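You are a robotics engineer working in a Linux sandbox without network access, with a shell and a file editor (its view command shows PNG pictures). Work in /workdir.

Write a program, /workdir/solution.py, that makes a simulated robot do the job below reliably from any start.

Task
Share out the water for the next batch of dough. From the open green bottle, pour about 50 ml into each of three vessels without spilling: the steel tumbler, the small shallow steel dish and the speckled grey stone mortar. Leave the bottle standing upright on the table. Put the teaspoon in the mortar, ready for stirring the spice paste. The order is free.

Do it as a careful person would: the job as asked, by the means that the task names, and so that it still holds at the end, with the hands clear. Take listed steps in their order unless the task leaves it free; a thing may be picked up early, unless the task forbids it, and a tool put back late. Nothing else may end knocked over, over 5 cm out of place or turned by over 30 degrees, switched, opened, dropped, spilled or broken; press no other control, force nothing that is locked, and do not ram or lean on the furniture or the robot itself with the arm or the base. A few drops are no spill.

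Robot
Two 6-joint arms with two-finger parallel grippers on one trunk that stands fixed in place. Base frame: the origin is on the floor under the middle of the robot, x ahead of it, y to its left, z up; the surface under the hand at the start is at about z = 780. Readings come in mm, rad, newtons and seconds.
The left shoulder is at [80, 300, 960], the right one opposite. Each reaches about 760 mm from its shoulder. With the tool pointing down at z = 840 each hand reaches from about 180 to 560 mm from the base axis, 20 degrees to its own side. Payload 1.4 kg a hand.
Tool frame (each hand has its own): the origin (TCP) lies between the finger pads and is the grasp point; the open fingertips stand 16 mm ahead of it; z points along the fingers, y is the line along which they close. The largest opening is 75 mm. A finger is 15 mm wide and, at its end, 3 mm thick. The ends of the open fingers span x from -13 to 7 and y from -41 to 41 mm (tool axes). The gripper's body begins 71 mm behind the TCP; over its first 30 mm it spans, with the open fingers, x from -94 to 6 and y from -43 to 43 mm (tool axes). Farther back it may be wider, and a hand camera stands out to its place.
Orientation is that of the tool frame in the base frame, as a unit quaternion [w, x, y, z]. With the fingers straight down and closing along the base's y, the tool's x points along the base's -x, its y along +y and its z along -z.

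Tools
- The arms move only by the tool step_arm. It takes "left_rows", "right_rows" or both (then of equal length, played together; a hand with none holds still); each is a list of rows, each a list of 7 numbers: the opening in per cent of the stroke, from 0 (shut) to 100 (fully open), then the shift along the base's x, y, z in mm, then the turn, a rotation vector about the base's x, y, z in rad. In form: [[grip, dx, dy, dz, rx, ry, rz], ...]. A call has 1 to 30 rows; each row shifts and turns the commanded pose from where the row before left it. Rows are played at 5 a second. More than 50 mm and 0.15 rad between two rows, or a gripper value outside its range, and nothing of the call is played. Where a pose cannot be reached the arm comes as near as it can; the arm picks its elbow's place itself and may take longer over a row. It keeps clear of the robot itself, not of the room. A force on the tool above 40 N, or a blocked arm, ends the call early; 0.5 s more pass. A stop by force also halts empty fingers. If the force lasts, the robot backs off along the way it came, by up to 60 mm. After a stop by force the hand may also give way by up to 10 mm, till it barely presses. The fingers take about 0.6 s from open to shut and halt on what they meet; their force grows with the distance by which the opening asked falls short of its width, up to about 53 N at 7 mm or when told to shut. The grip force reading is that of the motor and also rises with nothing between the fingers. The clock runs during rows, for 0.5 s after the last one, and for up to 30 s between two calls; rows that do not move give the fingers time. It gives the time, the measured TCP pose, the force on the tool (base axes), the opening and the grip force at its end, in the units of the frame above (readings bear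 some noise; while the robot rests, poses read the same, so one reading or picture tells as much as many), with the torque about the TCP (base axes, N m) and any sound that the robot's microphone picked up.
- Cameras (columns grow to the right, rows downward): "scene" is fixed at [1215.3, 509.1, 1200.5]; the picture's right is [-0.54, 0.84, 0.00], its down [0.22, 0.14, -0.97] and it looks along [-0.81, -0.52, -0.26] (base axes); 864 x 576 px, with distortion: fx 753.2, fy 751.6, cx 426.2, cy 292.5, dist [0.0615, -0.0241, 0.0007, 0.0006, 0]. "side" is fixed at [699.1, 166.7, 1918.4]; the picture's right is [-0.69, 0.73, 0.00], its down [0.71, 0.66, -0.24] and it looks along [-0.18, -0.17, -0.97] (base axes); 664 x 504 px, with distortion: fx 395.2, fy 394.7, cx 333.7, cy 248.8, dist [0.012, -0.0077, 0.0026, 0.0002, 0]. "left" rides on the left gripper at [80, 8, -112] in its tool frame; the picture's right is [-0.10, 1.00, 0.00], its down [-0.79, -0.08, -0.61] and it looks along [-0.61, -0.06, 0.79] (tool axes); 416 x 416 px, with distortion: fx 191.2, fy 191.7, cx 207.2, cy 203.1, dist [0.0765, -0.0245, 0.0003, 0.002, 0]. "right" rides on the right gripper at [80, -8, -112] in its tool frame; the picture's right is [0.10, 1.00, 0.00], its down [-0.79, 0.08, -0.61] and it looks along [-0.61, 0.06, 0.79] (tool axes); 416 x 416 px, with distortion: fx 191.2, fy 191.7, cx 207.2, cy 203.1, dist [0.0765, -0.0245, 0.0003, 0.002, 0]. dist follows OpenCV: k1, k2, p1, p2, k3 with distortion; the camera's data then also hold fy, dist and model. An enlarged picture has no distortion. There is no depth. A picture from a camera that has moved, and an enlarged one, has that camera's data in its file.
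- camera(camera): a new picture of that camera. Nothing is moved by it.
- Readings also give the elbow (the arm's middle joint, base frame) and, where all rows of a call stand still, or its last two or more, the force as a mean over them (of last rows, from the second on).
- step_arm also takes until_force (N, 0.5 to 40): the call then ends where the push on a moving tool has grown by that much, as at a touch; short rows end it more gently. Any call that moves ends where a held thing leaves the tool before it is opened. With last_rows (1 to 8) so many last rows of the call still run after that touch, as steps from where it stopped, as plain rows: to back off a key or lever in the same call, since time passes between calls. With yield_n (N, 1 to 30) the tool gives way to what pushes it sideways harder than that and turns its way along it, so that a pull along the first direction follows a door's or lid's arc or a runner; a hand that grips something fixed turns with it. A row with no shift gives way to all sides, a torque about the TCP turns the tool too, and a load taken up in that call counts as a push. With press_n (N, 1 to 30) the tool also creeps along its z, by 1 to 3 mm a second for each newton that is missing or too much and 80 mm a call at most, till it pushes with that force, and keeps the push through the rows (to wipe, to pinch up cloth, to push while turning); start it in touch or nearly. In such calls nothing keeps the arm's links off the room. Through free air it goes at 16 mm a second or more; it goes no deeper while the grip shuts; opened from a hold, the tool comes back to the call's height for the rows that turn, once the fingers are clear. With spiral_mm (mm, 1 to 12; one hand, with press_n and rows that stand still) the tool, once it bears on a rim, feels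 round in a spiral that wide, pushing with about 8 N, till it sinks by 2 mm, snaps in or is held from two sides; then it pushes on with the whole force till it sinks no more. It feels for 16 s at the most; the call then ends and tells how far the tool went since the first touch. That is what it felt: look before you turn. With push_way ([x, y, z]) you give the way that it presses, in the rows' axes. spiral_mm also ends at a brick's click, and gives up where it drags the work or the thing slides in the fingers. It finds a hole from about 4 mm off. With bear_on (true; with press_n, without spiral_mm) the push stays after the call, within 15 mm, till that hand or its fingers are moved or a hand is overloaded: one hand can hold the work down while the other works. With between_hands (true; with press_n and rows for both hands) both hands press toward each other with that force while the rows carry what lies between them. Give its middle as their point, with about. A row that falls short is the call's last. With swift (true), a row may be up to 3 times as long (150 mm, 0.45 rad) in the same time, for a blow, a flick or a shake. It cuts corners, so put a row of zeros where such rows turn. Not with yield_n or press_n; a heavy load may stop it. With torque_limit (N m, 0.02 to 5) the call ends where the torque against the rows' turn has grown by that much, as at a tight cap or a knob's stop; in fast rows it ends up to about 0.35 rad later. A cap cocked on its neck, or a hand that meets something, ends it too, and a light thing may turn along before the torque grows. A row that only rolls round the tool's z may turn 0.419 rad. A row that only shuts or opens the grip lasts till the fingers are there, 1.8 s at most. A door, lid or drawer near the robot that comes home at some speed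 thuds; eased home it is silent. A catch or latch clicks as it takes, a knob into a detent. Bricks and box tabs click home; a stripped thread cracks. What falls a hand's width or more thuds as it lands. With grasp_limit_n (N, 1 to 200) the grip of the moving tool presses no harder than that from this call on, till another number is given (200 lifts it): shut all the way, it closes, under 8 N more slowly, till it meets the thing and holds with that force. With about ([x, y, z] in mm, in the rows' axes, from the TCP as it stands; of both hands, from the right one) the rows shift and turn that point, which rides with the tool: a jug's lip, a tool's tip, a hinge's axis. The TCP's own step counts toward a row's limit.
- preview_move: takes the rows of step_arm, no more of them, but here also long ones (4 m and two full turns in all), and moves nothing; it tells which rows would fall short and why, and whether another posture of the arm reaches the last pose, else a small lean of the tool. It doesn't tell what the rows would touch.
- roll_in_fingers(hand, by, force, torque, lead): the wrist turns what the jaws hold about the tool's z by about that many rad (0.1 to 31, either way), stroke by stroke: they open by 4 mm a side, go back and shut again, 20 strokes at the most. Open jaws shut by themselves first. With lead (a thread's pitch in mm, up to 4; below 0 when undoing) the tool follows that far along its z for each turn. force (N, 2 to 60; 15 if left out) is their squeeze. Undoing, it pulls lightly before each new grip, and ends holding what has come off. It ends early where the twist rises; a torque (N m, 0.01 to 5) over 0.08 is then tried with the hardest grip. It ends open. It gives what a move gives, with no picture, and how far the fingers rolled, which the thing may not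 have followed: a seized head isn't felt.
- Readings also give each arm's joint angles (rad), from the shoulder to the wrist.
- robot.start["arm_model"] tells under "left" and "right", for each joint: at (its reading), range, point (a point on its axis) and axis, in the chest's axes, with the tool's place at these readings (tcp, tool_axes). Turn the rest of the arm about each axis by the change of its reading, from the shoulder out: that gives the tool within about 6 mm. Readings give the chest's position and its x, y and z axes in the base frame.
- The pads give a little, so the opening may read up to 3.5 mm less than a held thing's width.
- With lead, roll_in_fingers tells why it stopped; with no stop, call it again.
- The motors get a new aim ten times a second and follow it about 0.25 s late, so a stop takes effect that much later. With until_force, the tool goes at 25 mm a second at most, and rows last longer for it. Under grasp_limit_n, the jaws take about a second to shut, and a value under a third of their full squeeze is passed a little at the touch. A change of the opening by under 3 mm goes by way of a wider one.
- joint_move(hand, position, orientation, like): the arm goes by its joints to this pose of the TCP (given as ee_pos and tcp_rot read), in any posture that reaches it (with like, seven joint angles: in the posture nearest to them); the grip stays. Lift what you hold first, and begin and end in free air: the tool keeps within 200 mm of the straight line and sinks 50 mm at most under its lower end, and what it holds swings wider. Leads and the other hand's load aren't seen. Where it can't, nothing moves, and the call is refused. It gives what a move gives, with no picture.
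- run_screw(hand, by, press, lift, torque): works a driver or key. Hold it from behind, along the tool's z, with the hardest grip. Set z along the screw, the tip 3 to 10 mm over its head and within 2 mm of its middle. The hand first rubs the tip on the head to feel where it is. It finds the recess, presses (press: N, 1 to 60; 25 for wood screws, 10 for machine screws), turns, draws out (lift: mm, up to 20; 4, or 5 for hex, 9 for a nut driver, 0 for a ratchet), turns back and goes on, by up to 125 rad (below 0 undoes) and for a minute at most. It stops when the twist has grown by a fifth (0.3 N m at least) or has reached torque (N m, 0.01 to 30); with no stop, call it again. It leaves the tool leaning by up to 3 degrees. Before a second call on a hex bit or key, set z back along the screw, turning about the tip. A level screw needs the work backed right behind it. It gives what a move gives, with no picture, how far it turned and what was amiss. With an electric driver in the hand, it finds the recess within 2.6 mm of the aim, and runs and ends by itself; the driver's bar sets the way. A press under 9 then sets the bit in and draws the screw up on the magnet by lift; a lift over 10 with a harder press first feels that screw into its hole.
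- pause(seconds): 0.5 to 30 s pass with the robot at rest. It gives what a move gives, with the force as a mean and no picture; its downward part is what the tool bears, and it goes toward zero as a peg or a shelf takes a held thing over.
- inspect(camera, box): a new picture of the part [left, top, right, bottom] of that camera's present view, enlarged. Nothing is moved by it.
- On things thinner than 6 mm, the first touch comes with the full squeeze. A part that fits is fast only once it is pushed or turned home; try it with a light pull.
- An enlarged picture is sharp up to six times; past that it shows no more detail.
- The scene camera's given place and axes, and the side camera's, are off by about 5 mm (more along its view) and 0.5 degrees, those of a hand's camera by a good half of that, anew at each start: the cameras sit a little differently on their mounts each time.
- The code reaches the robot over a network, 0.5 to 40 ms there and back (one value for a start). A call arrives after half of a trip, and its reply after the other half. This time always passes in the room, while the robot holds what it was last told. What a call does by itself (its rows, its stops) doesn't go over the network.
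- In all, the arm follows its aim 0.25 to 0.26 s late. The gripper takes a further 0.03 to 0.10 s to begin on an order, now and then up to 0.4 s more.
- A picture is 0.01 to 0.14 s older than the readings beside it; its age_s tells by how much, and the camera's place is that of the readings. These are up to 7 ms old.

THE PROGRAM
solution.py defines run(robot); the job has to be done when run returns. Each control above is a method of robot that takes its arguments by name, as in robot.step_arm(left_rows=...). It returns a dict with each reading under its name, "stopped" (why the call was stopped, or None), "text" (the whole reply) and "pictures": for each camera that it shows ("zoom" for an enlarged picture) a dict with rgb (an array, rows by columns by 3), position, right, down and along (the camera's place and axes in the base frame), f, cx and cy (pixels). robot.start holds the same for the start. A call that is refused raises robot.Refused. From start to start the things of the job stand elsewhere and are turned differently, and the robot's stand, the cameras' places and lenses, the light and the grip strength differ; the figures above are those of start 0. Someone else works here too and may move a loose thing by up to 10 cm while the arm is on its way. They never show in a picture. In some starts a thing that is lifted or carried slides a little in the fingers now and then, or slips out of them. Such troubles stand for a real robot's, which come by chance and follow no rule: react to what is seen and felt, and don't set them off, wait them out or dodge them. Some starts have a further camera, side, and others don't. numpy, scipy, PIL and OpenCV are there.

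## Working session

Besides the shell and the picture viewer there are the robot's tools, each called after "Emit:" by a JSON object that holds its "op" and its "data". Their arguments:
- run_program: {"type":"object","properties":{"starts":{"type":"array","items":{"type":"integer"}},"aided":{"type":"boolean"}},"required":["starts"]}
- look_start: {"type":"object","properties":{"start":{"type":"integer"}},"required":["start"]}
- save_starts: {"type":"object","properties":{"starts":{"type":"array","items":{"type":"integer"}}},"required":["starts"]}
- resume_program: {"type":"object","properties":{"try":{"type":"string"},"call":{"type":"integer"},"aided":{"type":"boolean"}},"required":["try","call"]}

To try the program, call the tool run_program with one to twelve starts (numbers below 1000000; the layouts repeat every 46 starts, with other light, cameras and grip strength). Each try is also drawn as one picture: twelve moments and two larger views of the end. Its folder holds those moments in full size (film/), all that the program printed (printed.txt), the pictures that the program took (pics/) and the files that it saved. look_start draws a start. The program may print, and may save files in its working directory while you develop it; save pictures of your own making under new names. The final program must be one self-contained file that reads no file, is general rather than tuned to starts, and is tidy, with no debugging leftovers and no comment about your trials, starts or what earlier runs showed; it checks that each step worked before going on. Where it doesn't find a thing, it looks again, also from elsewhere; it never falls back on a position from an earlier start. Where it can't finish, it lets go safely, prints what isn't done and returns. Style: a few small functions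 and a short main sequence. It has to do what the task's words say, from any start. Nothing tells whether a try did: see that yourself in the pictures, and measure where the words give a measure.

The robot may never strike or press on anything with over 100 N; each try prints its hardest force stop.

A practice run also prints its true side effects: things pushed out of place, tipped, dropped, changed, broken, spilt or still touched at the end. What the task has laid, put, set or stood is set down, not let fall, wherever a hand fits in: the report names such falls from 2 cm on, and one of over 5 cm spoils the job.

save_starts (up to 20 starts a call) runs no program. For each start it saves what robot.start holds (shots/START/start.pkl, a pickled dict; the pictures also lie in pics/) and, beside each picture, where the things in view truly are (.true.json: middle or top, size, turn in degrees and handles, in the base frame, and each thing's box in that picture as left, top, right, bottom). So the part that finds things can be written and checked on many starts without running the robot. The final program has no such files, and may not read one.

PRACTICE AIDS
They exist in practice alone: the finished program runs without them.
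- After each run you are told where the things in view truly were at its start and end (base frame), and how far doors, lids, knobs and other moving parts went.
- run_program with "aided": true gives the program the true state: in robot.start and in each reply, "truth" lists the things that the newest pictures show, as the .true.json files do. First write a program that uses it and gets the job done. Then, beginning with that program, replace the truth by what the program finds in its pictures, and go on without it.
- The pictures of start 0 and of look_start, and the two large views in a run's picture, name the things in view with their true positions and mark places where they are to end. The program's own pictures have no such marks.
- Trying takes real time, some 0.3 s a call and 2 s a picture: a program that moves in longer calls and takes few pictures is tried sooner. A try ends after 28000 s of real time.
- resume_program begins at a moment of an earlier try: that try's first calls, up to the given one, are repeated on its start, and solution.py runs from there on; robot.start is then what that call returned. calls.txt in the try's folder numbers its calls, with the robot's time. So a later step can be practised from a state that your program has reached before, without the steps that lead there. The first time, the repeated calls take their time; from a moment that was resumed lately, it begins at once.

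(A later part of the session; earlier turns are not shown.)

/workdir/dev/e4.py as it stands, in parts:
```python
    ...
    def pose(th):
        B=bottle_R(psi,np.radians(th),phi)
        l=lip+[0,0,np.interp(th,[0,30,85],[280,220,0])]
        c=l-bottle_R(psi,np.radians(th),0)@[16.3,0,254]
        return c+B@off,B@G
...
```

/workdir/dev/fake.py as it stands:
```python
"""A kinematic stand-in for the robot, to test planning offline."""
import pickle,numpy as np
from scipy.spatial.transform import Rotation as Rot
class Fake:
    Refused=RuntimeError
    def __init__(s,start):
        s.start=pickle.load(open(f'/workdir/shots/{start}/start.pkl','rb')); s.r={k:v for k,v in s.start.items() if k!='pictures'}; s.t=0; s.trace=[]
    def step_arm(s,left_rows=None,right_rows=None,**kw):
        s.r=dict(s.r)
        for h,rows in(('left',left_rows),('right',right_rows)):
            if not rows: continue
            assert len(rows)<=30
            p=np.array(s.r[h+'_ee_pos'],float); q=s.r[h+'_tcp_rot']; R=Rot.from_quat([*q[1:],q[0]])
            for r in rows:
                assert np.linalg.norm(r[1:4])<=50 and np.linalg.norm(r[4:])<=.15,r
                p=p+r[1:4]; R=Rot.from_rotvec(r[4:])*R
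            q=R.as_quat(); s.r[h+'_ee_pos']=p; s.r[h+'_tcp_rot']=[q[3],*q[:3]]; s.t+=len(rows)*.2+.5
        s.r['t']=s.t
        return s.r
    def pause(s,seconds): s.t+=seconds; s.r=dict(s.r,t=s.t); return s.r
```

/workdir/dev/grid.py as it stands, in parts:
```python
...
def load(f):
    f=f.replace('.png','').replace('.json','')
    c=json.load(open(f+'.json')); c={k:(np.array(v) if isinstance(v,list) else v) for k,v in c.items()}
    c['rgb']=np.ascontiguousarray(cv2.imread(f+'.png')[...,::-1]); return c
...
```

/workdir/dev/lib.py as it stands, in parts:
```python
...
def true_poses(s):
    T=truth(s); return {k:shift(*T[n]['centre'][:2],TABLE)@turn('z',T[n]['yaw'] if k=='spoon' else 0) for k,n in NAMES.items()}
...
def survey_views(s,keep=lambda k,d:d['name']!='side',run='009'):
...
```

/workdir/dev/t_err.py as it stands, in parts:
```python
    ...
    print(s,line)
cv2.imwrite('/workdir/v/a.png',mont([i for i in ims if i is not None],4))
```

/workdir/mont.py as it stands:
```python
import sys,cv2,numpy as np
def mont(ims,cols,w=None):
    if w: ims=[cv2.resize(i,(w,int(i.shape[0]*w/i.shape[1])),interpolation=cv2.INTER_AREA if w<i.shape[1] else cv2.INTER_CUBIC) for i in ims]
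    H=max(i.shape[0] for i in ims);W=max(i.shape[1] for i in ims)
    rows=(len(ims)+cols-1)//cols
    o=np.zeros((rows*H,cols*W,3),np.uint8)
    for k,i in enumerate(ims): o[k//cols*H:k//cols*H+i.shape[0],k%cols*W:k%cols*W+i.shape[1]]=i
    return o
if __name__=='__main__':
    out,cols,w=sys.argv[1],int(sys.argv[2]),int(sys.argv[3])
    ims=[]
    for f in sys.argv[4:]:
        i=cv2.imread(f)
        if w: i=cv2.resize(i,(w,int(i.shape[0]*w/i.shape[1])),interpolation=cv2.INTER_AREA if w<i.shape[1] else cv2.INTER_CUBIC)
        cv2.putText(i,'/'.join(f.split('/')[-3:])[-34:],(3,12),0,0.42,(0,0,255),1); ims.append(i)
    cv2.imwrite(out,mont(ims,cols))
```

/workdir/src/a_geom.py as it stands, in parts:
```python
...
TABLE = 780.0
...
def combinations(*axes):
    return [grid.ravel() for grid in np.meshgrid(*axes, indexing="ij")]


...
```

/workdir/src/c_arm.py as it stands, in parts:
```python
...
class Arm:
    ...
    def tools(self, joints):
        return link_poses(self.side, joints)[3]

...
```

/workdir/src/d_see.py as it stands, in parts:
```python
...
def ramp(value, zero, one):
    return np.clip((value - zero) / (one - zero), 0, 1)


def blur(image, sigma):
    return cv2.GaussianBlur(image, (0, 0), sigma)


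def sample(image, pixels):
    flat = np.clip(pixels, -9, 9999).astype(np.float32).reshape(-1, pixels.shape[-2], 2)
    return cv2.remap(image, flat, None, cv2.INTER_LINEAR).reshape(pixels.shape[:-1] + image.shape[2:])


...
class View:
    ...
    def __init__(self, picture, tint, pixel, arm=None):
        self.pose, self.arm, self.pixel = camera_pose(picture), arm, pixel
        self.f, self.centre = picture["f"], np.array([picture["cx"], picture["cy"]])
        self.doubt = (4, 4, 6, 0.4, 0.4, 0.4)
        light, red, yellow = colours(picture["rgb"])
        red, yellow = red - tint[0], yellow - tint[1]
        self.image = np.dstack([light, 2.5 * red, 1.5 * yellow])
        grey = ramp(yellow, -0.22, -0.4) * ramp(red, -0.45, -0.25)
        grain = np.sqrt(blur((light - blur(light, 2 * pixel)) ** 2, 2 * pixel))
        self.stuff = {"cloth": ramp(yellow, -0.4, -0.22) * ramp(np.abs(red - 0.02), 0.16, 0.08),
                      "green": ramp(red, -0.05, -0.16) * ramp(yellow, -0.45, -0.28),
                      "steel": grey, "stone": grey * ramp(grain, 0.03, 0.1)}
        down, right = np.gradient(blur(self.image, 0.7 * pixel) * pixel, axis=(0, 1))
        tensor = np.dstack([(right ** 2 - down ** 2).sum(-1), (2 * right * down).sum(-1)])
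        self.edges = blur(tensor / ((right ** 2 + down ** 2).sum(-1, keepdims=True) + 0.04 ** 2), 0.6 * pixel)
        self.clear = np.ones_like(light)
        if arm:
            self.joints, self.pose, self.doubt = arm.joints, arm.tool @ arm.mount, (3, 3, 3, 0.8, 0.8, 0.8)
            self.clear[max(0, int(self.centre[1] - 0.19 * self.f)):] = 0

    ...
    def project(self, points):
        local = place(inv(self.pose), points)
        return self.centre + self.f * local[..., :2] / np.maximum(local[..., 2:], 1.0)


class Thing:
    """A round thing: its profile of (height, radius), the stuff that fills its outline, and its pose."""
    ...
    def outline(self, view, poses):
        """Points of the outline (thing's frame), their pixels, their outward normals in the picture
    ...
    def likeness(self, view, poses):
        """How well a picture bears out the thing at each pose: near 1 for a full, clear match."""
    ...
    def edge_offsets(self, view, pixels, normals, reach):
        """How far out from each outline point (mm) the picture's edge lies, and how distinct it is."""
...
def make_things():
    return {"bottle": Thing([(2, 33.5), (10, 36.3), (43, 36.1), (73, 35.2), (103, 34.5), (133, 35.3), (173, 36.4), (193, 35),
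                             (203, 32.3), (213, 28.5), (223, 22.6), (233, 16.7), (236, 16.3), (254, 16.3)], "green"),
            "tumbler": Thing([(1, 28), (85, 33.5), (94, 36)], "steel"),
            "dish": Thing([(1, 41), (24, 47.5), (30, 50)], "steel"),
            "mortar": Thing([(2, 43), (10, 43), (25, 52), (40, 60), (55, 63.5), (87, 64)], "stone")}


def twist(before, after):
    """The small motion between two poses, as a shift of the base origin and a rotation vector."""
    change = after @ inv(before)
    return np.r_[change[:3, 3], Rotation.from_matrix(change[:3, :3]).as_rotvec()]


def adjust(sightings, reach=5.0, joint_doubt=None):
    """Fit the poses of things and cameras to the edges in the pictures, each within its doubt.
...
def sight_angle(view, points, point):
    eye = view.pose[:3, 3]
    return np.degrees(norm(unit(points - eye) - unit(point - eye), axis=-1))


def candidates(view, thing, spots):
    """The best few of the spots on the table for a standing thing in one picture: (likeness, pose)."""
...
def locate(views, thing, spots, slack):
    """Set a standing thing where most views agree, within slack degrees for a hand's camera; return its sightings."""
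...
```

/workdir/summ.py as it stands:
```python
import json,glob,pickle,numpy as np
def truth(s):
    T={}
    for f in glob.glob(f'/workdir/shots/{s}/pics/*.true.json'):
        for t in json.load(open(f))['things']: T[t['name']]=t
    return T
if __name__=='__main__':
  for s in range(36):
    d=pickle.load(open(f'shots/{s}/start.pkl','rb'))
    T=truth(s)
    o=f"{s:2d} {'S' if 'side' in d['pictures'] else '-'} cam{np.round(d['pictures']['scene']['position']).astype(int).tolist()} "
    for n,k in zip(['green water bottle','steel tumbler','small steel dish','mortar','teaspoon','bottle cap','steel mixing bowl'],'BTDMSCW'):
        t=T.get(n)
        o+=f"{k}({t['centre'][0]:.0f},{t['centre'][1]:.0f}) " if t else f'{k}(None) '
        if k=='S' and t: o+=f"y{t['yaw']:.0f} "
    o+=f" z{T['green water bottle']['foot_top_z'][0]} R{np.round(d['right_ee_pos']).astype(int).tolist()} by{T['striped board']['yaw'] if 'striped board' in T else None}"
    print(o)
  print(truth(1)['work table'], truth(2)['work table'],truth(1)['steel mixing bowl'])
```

```bash
cd /workdir/dev; cat > t_err2.py <<'E'
from lib import *
X,Y=combinations(np.arange(200,900,6.),np.arange(-620,621,6.)); SP=np.c_[X,Y,X*0+TABLE][np.hypot(X-60,np.abs(Y)-300)<830]
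rows=[];lk={}
for s in range(12):
    views,arms=survey_views(s); P=true_poses(s)
    th=make_things(); near=lambda n:SP[norm(SP-P[n][:3,3],axis=1)<130]
    S=[x for n,t in th.items() for x in locate(views,t,near(n),4)]
    for n,t in th.items(): t.pose=P[n]; t.doubt=(.3,.3,0,0,0,0)
    g={v:v.pose for v in views}
    for v in views:
        if v.arm: v.doubt=(20,20,20,5,5,5)
    adjust(S)
    for k,v in enumerate(views):
        for n,t in th.items():
            _,px,_,sh=t.outline(v,t.pose)
            if (sh*sample(v.clear,px)).sum()>.8*sh.sum(): lk.setdefault(n,[]).append(t.likeness(v,t.pose))
        n=sum(x[0] is v for x in S)
        if v.arm and n>=3:
            T0=g[v]@inv(v.arm.mount); T1=v.pose@inv(v.arm.mount); e=inv(T0)@T1
            rows.append([s,k,*e[:3,3],*np.degrees(Rotation.from_matrix(e[:3,:3]).as_rotvec()),*v.joints,*(T1-T0)[:3,3]])
            if s<4: print(np.array(rows[-1][:8]),np.array(rows[-1][-3:]))
rows=np.array(rows); np.save('/tmp/rows.npy',rows)
print('mean',rows[:,2:8].mean(0),'std',rows[:,2:8].std(0),'base',rows[:,-3:].mean(0),rows[:,-3:].std(0))
A=np.c_[np.radians(rows[:,5:8]),np.ones(len(rows))]; c=np.linalg.lstsq(A,rows[:,2:5],rcond=None)[0]; print(c,(rows[:,2:5]-A@c).std(0))
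for n,v in lk.items(): print(n,np.percentile(v,[5,25,50,75,95]))
E
python3 t_err2.py
```

```text
[  0.     1.    16.47   9.96 -10.95  -1.55  -7.74   1.29] [-21.93   2.33  -2.04]
[ 0.    4.   -2.08  6.52  4.72 -0.59  1.75  2.05] [ 6.42  3.51 -3.96]
[ 0.    5.   -2.51  2.9   1.3  -0.37  1.1   2.43] [3.64 1.75 0.34]
[ 0.    6.   -2.77 -1.44  7.54  2.38 -0.18  2.26] [-0.44 -3.95 -7.13]
[ 1.    0.    2.32  5.57 -5.84 -0.27 -2.79  0.12] [-6.76  2.14  4.5 ]
[  1.     1.    -2.14   7.22 -10.94  -0.03  -2.76   0.47] [-7.71  3.22 10.33]
[ 1.    4.   -4.43 -0.   -5.7  -0.81  0.44 -0.09] [0.76 1.5  7.02]
[  1.     5.    -7.6    0.4  -12.41  -0.82   0.06   0.3 ] [-1.85  3.14 14.09]
[ 1.    6.   -1.39  3.88 -4.37  0.7   0.2  -0.38] [-1.74 -1.21  5.62]
[ 2.    0.    8.32 -2.39 -2.    1.95 -0.12  2.91] [-6.63 -4.46 -3.89]
[ 2.    1.    1.74 -3.84 -8.52  1.26  0.44  2.88] [-4.97 -6.75  4.49]
[ 2.    4.   -0.43  4.37  7.34  0.32  1.65 -0.05] [ 5.54  0.83 -6.47]
[ 2.    5.   -0.95  2.84  1.89  0.61  1.13 -0.15] [ 2.85  1.79 -1.11]
[ 3.    0.    4.89  9.05 -5.45 -0.29 -0.71  1.32] [-9.93  5.    3.46]
[ 3.    1.   -5.33  9.3  -8.25 -0.37  0.02  1.85] [-4.57  6.79 10.77]
[ 3.    3.    4.25  6.79  0.66  0.73 -1.1   1.26] [-4.81 -5.04 -4.01]
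[ 3.    4.    0.93  3.77  5.38 -1.48  3.91 -1.79] [ 3.32  1.32 -5.59]
[ 3.    5.    2.93  2.36  3.61 -0.12  3.08 -1.83] [ 0.88  1.54 -4.9 ]
[ 3.    6.    0.87 -9.98  8.19  3.87 -0.77 -1.61] [  1.     3.59 -12.39]
mean [-0.35  1.54 -3.66  0.09 -0.3   0.37] std [5.37 5.78 6.49 1.43 2.24 1.7 ] base [-3.33  0.18  2.84] [5.91 4.34 6.88]
[[ 17.52 -66.49  63.64]
 [-20.1  -26.18  95.41]
 [  2.83  19.79  28.81]
 [ -0.49   1.38  -3.45]] [5.29 5.43 5.04]
tumbler [0.3  0.68 0.79 0.85 0.9 ]
dish [0.42 0.83 0.88 0.92 0.99]
bottle [0.74 0.91 0.95 0.98 1.01]
mortar [0.21 0.37 0.49 0.7  0.85]
```

```bash
cd /workdir/dev; cat > t_shape.py <<'E'
from lib import *
X,Y=combinations(np.arange(200,900,6.),np.arange(-620,621,6.)); SP=np.c_[X,Y,X*0+TABLE][np.hypot(X-60,np.abs(Y)-300)<830]
acc={};ims=[];keep=[]
for s in range(12):
    views,arms=survey_views(s,lambda k,d:True); P=true_poses(s)
    th=make_things(); near=lambda n:SP[norm(SP-P[n][:3,3],axis=1)<100]
    S=[x for n,t in th.items() for x in locate(views,t,near(n),4)]
    for n,t in th.items(): t.pose=P[n]; t.doubt=(.3,.3,0,0,0,0)
    adjust(S,joint_doubt=np.array([.5,.7,.7,2,2,2]))
    keep.append([v.pose for v in views])
    for v,t,_ in S:
        n=[k for k in th if th[k] is t][0]
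        pts,px,nr,sh=t.outline(v,t.pose); o,d=t.edge_offsets(v,px,nr,6)
        acc.setdefault((n,bool(v.arm)),[]).append(np.where(sh&(d>.5),o,np.nan))
        if n=='mortar' and len(ims)<36:
            c=v.project(t.pose[None,:3,3]+[0,0,45])[0]; h=95*norm(nr,axis=1).mean()
            M=np.array([[70/h,0,70-c[0]*70/h],[0,70/h,70-c[1]*70/h]])
            a=cv2.warpAffine(v.rgb[...,::-1],M,(140,140)); b=cv2.warpAffine((v.stuff['stone']*255).astype(np.uint8),M,(140,140))
            for q in px[sh]: cv2.circle(a,np.rint(M@[*q,1]).astype(int).tolist(),0,(0,0,255),-1)
            cv2.putText(a,f'{t.likeness(v,t.pose):.2f}',(0,12),0,.45,(0,0,255)); ims.append(np.hstack([a,np.dstack([b]*3)]))
pickle.dump(keep,open('/workdir/dev/truecams.pkl','wb'))
import warnings; warnings.simplefilter('ignore')
for (n,h),v in sorted(acc.items()):
    t=th[n]; m=np.nanmedian(v,0); k=(t.flank==1).sum()
    print(n,h,'side',np.round((m[:k]+m[k:2*k])/2,1),'\n  foot',np.round(m[t.foot][::2],1),'\n  rim',np.round(m[(t.flank==0)&~t.foot][::2],1))
cv2.imwrite('/workdir/v/a.png',mont(ims,6))
E
python3 t_shape.py
```

```text
bottle False side [-0.8 -0.8 -1.  -0.5 -0.9 -0.5 -0.4 -0.1 -0.2 -0.2  0.   0.  -0.5 -0.8 -0.4 -0.2 -0.5 -0.8 -0.5 -1.  -1.  -2.  -2.  -2.5 -2.2 -1.2 -1.2 -1.2] 
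  foot [-0.5 -0.5 -0.5  nan  nan  nan  nan  nan  nan -1.  -0.8 -0.5] 
  rim [ nan  nan -1.5 -1.  -1.5  nan]
bottle True side [-0.8 -1.4 -1.5 -1.8 -1.  -0.8 -1.  -1.  -1.  -1.  -1.  -1.  -1.2 -1.2 -1.2 -1.  -1.  -0.8 -0.8 -0.8 -1.  -1.  -1.5 -1.8 -1.8 -0.8 -1.  -0.8] 
  foot [-0.5 -0.5 -1.   nan  nan  nan  nan  nan  nan  nan -0.8 -0.5] 
  rim [ nan -0.8 -0.5  0.  -1.  -1. ]
dish False side [ 1.  -3.5 -0.4] 
  foot [ 0.   2.   0.   1.   nan  nan  nan  nan  nan  nan  nan  nan -0.5  1.   0. ] 
  rim [0.8 1.  0.5 0.2 0.8 0.8 0.  0.5 0.  0.2 0.  0.  0.  0.  0.5 1.  0.5 0.5]
dish True side [-0.8  0.8  1.5] 
  foot [-1.5 -1.  -1.   nan  nan  nan  nan  nan  nan  nan  nan  nan -1.2 -1.  -1. ] 
  rim [ 0.5  0.5  0.2  1.5  0.5  0.  -0.5  0.   0.   0.   0.5  0.5  1.   1.   0.5  1.   1.   0.5]
mortar False side [-0.1 -1.9 -1.1 -0.4 -0.5 -1.  -0.5  0.   0.5] 
  foot [ 0.2  1.  -0.5 -0.5  nan  nan  nan  nan  nan  nan  nan  nan -1.   1.   1.   0.2] 
  rim [ 1.5  0.   1.  -0.5  1.2  0.5  0.5  0.5  0.5  1.   1.   0.8  1.   0.8  0.   0.5  0.   0.2  0.2  1.5  0.5  1.   1. ]
mortar True side [ 0.5 -1.5 -1.6 -0.8 -1.1 -1.5 -1.4 -0.8 -0.1] 
  foot [ 0.5  0.   1.   0.   nan  nan  nan  nan  nan  nan  nan  nan -0.5  0.5  0.5  0.5] 
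  rim [nan nan nan nan nan 0.2 0.5 0.  0.5 0.5 0.5 0.5 1.  0.  0.5 0.  0.  0.  0.  nan nan nan nan]
tumbler False side [-0.8 -0.5 -0.9 -0.8 -0.8 -0.8 -0.2  0.   0.  -2. ] 
  foot [1.  0.5 0.5 nan nan nan nan nan 0.  1. ] 
  rim [-1.  -0.5 -0.5 -0.5 -0.5 -0.8 -0.8 -0.8 -0.5 -0.5 -0.2 -0.5 -0.5]
tumbler True side [ 0.  -0.8 -0.8 -1.  -1.  -0.8 -0.8 -1.  -2.5 -2. ] 
  foot [1.  1.  0.  nan nan nan nan nan 0.5 1. ] 
  rim [-1.5 -1.5 -1.  -0.5 -1.  -1.  -0.5 -1.  -1.5 -2.  -2.  -1.5 -1.5]
```

View /workdir/v/a.png

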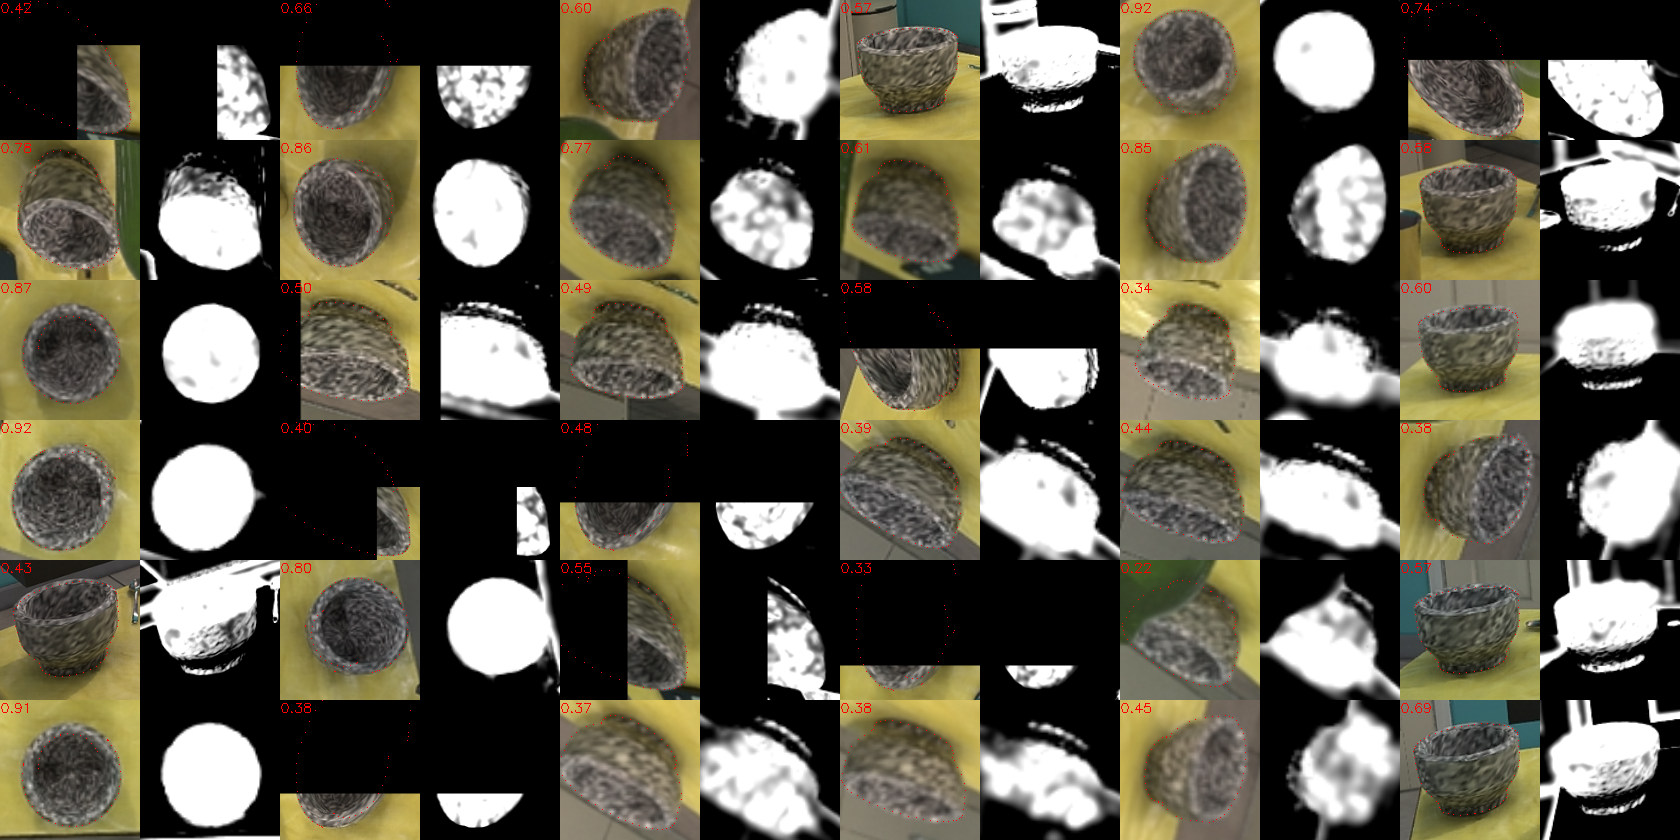

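```bash
cd /workdir/src && python3 - <<'E'
s=open('d_see.py').read()
old=s[s.index("        self.image = np.dstack([light, 2.5 * red"):s.index("        down, right = np.gradient")]
new='''        mixed = picture["rgb"].astype(np.float32) @ np.float32([[0, 2.5, 0], [1, -2.5, 1.5], [0, 0, -1.5]])
        self.image = blur(mixed, 0.6) / (blur(mixed[..., :1], 5 * pixel)[..., None] + 15)
        grain = ndimage.median_filter(np.abs(light - blur(light, 2 * pixel)), 7)
        plain = ramp(red, -0.45, -0.25)
        self.stuff = {"cloth": ramp(yellow, -0.4, -0.22) * ramp(np.abs(red - 0.02), 0.16, 0.08),
                      "green": ramp(red, -0.05, -0.16) * ramp(yellow, -0.45, -0.28),
                      "steel": plain * ramp(yellow, -0.22, -0.4),
                      "stone": plain * ramp(yellow, 0, -0.25) * ramp(grain, 0.015, 0.05)}
'''
s=s.replace(old,new)
open('d_see.py','w').write(s)
E
cd ../dev; cat > t_disc.py <<'E'
from lib import *
X,Y=combinations(np.arange(200,900,6.),np.arange(-620,621,6.)); SP=np.c_[X,Y,X*0+TABLE][np.hypot(X-60,np.abs(Y)-300)<830]
cams=pickle.load(open('truecams.pkl','rb')); T={};F={}
for s in range(12):
    views,arms=survey_views(s,lambda k,d:True); P=true_poses(s); th=make_things()
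    for k,(v,c) in enumerate(zip(views,cams[s])):
        if k in(7,9): continue
        v.pose=c
        for n,t in th.items():
            f=candidates(v,t,SP); _,px,_,sh=t.outline(v,P[n]); vis=(sh*sample(v.clear,px)).sum()>.8*sh.sum()
            ok=[sight_angle(v,p+[0,0,t.height*.7],P[n][:3,3]+[0,0,t.height*.7])<2.5 for _,p in f]
            if vis: T.setdefault((n,bool(v.arm)),[]).append(max([a for (a,_),o in zip(f,ok) if o],default=0))
            F.setdefault((n,bool(v.arm)),[]).append(max([a for (a,_),o in zip(f,ok) if not o],default=0))
for k in sorted(T): print(k,np.percentile(T[k],[0,10,25,50,75]),np.percentile(F[k],[50,75,90,100]))
E
python3 t_shape.py; python3 t_disc.py
```

```text
bottle False side [-0.5 -0.5 -0.5 -0.5 -0.8  0.  -0.1  0.1  0.   0.   0.   0.4 -0.2 -0.2 -0.2 -0.2 -0.5 -0.5 -0.2 -0.8 -1.  -2.  -1.5 -2.  -1.4 -0.5 -0.5 -0.6] 
  foot [ 0.  -0.5 -0.5  nan  nan  nan  nan  nan  nan -1.  -0.5  0. ] 
  rim [ nan  nan -1.5 -1.  -1.5  nan]
bottle True side [-0.5 -1.2 -1.  -1.2 -1.  -0.5 -0.8 -1.  -1.  -1.  -1.  -0.8 -1.  -1.  -1.  -0.8 -0.8 -0.8 -0.8 -0.2 -0.8 -0.8 -1.  -1.5 -1.8 -0.2 -0.8 -0.5] 
  foot [-0.5 -0.5 -1.   nan  nan  nan  nan  nan  nan  nan -1.  -0.5] 
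  rim [ nan -1.5  0.   0.  -1.   0. ]
dish False side [ 1.5 -4.2  0. ] 
  foot [-0.5  1.5 -0.5  0.   nan  nan  nan  nan  nan  nan  nan  nan -0.5 -1.5 -0.8] 
  rim [0.5 0.  1.  0.5 0.5 0.5 0.  0.2 0.  0.5 0.  0.  0.2 0.2 0.5 1.  0.8 0.5]
dish True side [-0.8  0.5  1. ] 
  foot [-1.5 -2.  -2.   nan  nan  nan  nan  nan  nan  nan  nan  nan -2.5 -2.  -2. ] 
  rim [ 0.5  0.5  0.5  1.5  0.5  0.  -0.5  0.   0.   0.   0.2  0.5  0.5  0.5  0.5  1.   1.   0.5]
mortar False side [ 0.1 -1.4 -0.6  0.5  0.  -0.4  0.   0.5  1. ] 
  foot [1.  1.  0.5 0.  nan nan nan nan nan nan nan nan 0.  2.  0.8 1. ] 
  rim [2.  1.5 1.5 1.5 1.5 1.5 1.  1.  1.2 1.2 1.  1.  1.  1.  1.  0.5 1.  1.  1.5 2.  0.5 0.5 2.5]
mortar True side [ 0.1 -0.4 -0.5 -0.1  0.  -0.5 -0.5  0.   0.8] 
  foot [1.  0.8 0.  0.5 nan nan nan nan nan nan nan nan 0.  0.5 1.  1. ] 
  rim [nan nan nan nan nan 1.  1.  1.  1.  1.5 1.  1.  1.  1.5 1.  1.  0.5 0.5 0.  nan nan nan nan]
tumbler False side [-1.  -0.8 -1.  -0.6 -0.2 -0.2  0.   0.   0.2 -1.2] 
  foot [-0.5 -0.8  0.5  nan  nan  nan  nan  nan -0.5 -1. ] 
  rim [-0.5 -0.5  0.   0.  -0.5 -0.5 -0.8 -0.8 -0.5 -0.5  0.  -0.2 -0.5]
tumbler True side [ 0.  -0.2 -0.5 -0.8 -0.8 -0.8 -0.6 -0.8 -2.  -1.5] 
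  foot [1.2 1.  0.2 nan nan nan nan nan 1.  1. ] 
  rim [-1.  -1.  -0.5 -0.5 -1.  -0.5 -0.5 -1.  -1.  -1.5 -1.5 -1.  -1. ]
('bottle', False) [0.86 0.88 0.91 0.93 0.95] [0. 0. 0. 0.]
('bottle', True) [0.43 0.82 0.87 0.92 0.96] [0.36 0.42 0.5  0.65]
('dish', False) [0.   0.69 0.75 0.82 0.87] [0.41 0.45 0.52 0.76]
('dish', True) [0.   0.65 0.83 0.86 0.9 ] [0.44 0.5  0.53 0.6 ]
('mortar', False) [0.44 0.53 0.58 0.62 0.73] [0.23 0.28 0.3  0.33]
('mortar', True) [0.   0.29 0.43 0.53 0.77] [0.29 0.36 0.44 0.51]
('tumbler', False) [0.39 0.69 0.74 0.76 0.78] [0.34 0.37 0.37 0.38]
('tumbler', True) [0.   0.   0.63 0.72 0.77] [0.44 0.53 0.6  0.71]
```

```bash
cd /workdir/src && python3 - <<'E'
s=open('d_see.py').read()
old=s[s.index('    return {"bottle": Thing('):s.index("def twist")]
new='''    return {"bottle": Thing([(2, 33.3), (10, 35.8), (43, 35.7), (73, 35), (103, 34.3), (133, 35), (173, 36), (193, 34),
                             (203, 31), (213, 27), (223, 21.6), (233, 16.3), (236, 15.9), (253.5, 15.9)], "green"),
            "tumbler": Thing([(1, 27.6), (85, 33), (94, 35.3)], "steel"),
            "dish": Thing([(1, 40), (24, 47.5), (30, 50.3)], "steel"),
            "mortar": Thing([(2, 43.5), (10, 42.5), (25, 51.5), (40, 60), (55, 63.2), (87.5, 65)], "stone")}


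'''
s=s.replace(old,new)
open('d_see.py','w').write(s)
E
cd ../dev; cat > t_fitall.py <<'E'
from lib import *
X,Y=combinations(np.arange(200,900,6.),np.arange(-620,621,6.)); SP=np.c_[X,Y,X*0+TABLE][np.hypot(X-60,np.abs(Y)-300)<830]
out={}
for s in range(12):
    views,arms=survey_views(s); P=true_poses(s); t0=time.time()
    th=make_things(); S=[x for t in th.values() for x in locate(views,t,SP,4)]
    off=adjust(S,joint_doubt=np.array([.5,.6,.6,2,2,2]))
    for v in views:
        if v.arm and not any(x[0] is v for x in S): v.pose=v.arm.tools(v.joints+off[v.arm])@v.arm.mount
    out[s]=([v.pose for v in views],{n:t.pose for n,t in th.items()})
    print(s,' '.join(f"{n[0]} {t.votes:.1f}/{sum(x[1] is t for x in S)} {np.round((t.pose-P[n])[:2,3]).astype(int)}" for n,t in th.items()),*[f'{a.name[0]}{np.round(v,1)}' for a,v in off.items()])
pickle.dump(out,open('fitted.pkl','wb'))
E
python3 t_fitall.py; cat > t_rect.py <<'E'
from lib import *
F=pickle.load(open('fitted.pkl','rb')); ims=[]
for s in (0,2,3,5,8,9,10,11):
    views,arms=survey_views(s); P=true_poses(s); c=P['spoon'][:3,3]
    for v,p in zip(views,F[s][0]):
        v.pose=p; u,w=np.meshgrid(np.arange(-90,90),np.arange(-90,90)); px=v.project(np.dstack([u+c[0],w+c[1],u*0+787]))
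        ims.append((sample(v.rgb,px)[...,::-1]*(sample(v.clear,px)[...,None]>.5)).astype(np.uint8))
cv2.imwrite('/workdir/v/a.png',mont(ims,9))
E
python3 t_rect.py
```

```text
0 b 4.2/7 [10  0] t 2.5/6 [10  1] d 4.1/7 [7 1] m 0.9/3 [11 -1] r[ 0.1 -0.9 -0.4 -2.6 -1.1  2.6] l[ 0.2  1.   0.7 -0.5 -0.5  1.8]
1 b 4.2/6 [ 7 -3] t 2.7/6 [ 6 -2] d 4.9/7 [ 6 -1] m 3.5/7 [ 7 -2] r[ 0.  -0.5 -0.3 -1.   0.1  0.5] l[ 0.   0.3 -0.3 -0.2 -0.5 -0.4]
2 b 3.7/6 [0 4] t 2.3/5 [-1  3] d 4.6/7 [-1  2] m 1.3/4 [-1  5] l[0.  0.4 0.3 0.6 0.2 0.1] r[-0.1 -0.4 -0.2  1.4  1.3  2.3]
3 b 4.7/8 [ 0 -1] t 1.9/5 [ 1 -1] d 4.5/7 [-2 -1] m 0.7/4 [ 1 -1] r[ 0.1 -0.7 -0.4  0.7 -0.4  1.3] l[ 0.3  0.8  0.6  1.7 -0.1 -1.2]
4 b 2.8/6 [-6 -4] t 2.0/5 [-3 -2] d 4.1/8 [-7 -2] m 0.9/5 [-3 -4] r[-0.   0.4  0.7  1.8 -0.4 -1.3] l[ 0.4 -0.4 -0.   3.9  1.1 -3.4]
5 b 4.0/7 [7 1] t 3.1/7 [7 1] d 4.4/6 [7 2] m 1.3/5 [5 1] l[-0.  -0.2 -0.3 -1.5 -1.  -0.7] r[ 0.2 -0.3 -0.5 -1.   0.8 -0.6]
6 b 4.3/7 [ 8 -4] t 1.8/5 [ 8 -7] d 3.8/7 [11 -3] m 1.8/3 [ 6 -5] r[-0.2  0.1 -0.3 -0.7  1.5  2.1] l[-0.  -0.7 -0.6 -2.7 -0.1  0.6]
7 b 4.7/6 [3 2] t 3.3/6 [4 4] d 4.5/6 [3 3] m 3.2/7 [4 3] l[-0.1  0.7  0.4 -0.2  1.4  1.4] r[-0.1 -0.4  0.   0.1  0.6  1.6]
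8 b 4.6/7 [1 1] t 1.3/3 [2 2] d 4.9/8 [-1  2] m 1.5/6 [2 1] r[ 0.2 -0.6 -0.5 -0.7 -1.6 -1.3] l[ 0.1  0.5  0.2  1.3 -1.9  0.7]
9 b 4.2/7 [6 2] t 2.4/6 [5 3] d 4.2/7 [5 3] m 0.9/5 [6 3] l[ 0.1  0.3 -0.2 -0.8 -1.3 -2.8] r[ 0.1 -0.6 -0.3 -0.1 -1.4 -1.5]
10 b 5.1/7 [ 4 -3] t 3.6/7 [ 4 -3] d 3.8/7 [ 4 -2] m 2.6/7 [ 4 -3] r[-0.1 -0.3  0.1 -0.2  0.9  2.1] l[ 0.1 -0.1 -0.4  0.4 -1.2 -0.3]
11 b 3.9/7 [6 0] t 1.5/4 [6 3] d 3.1/5 [4 2] m 1.3/5 [10  2] r[-0.1 -1.1 -0.6 -1.6 -1.5  2.8] l[0.1 0.5 0.2 0.1 0.5 1.6]
```

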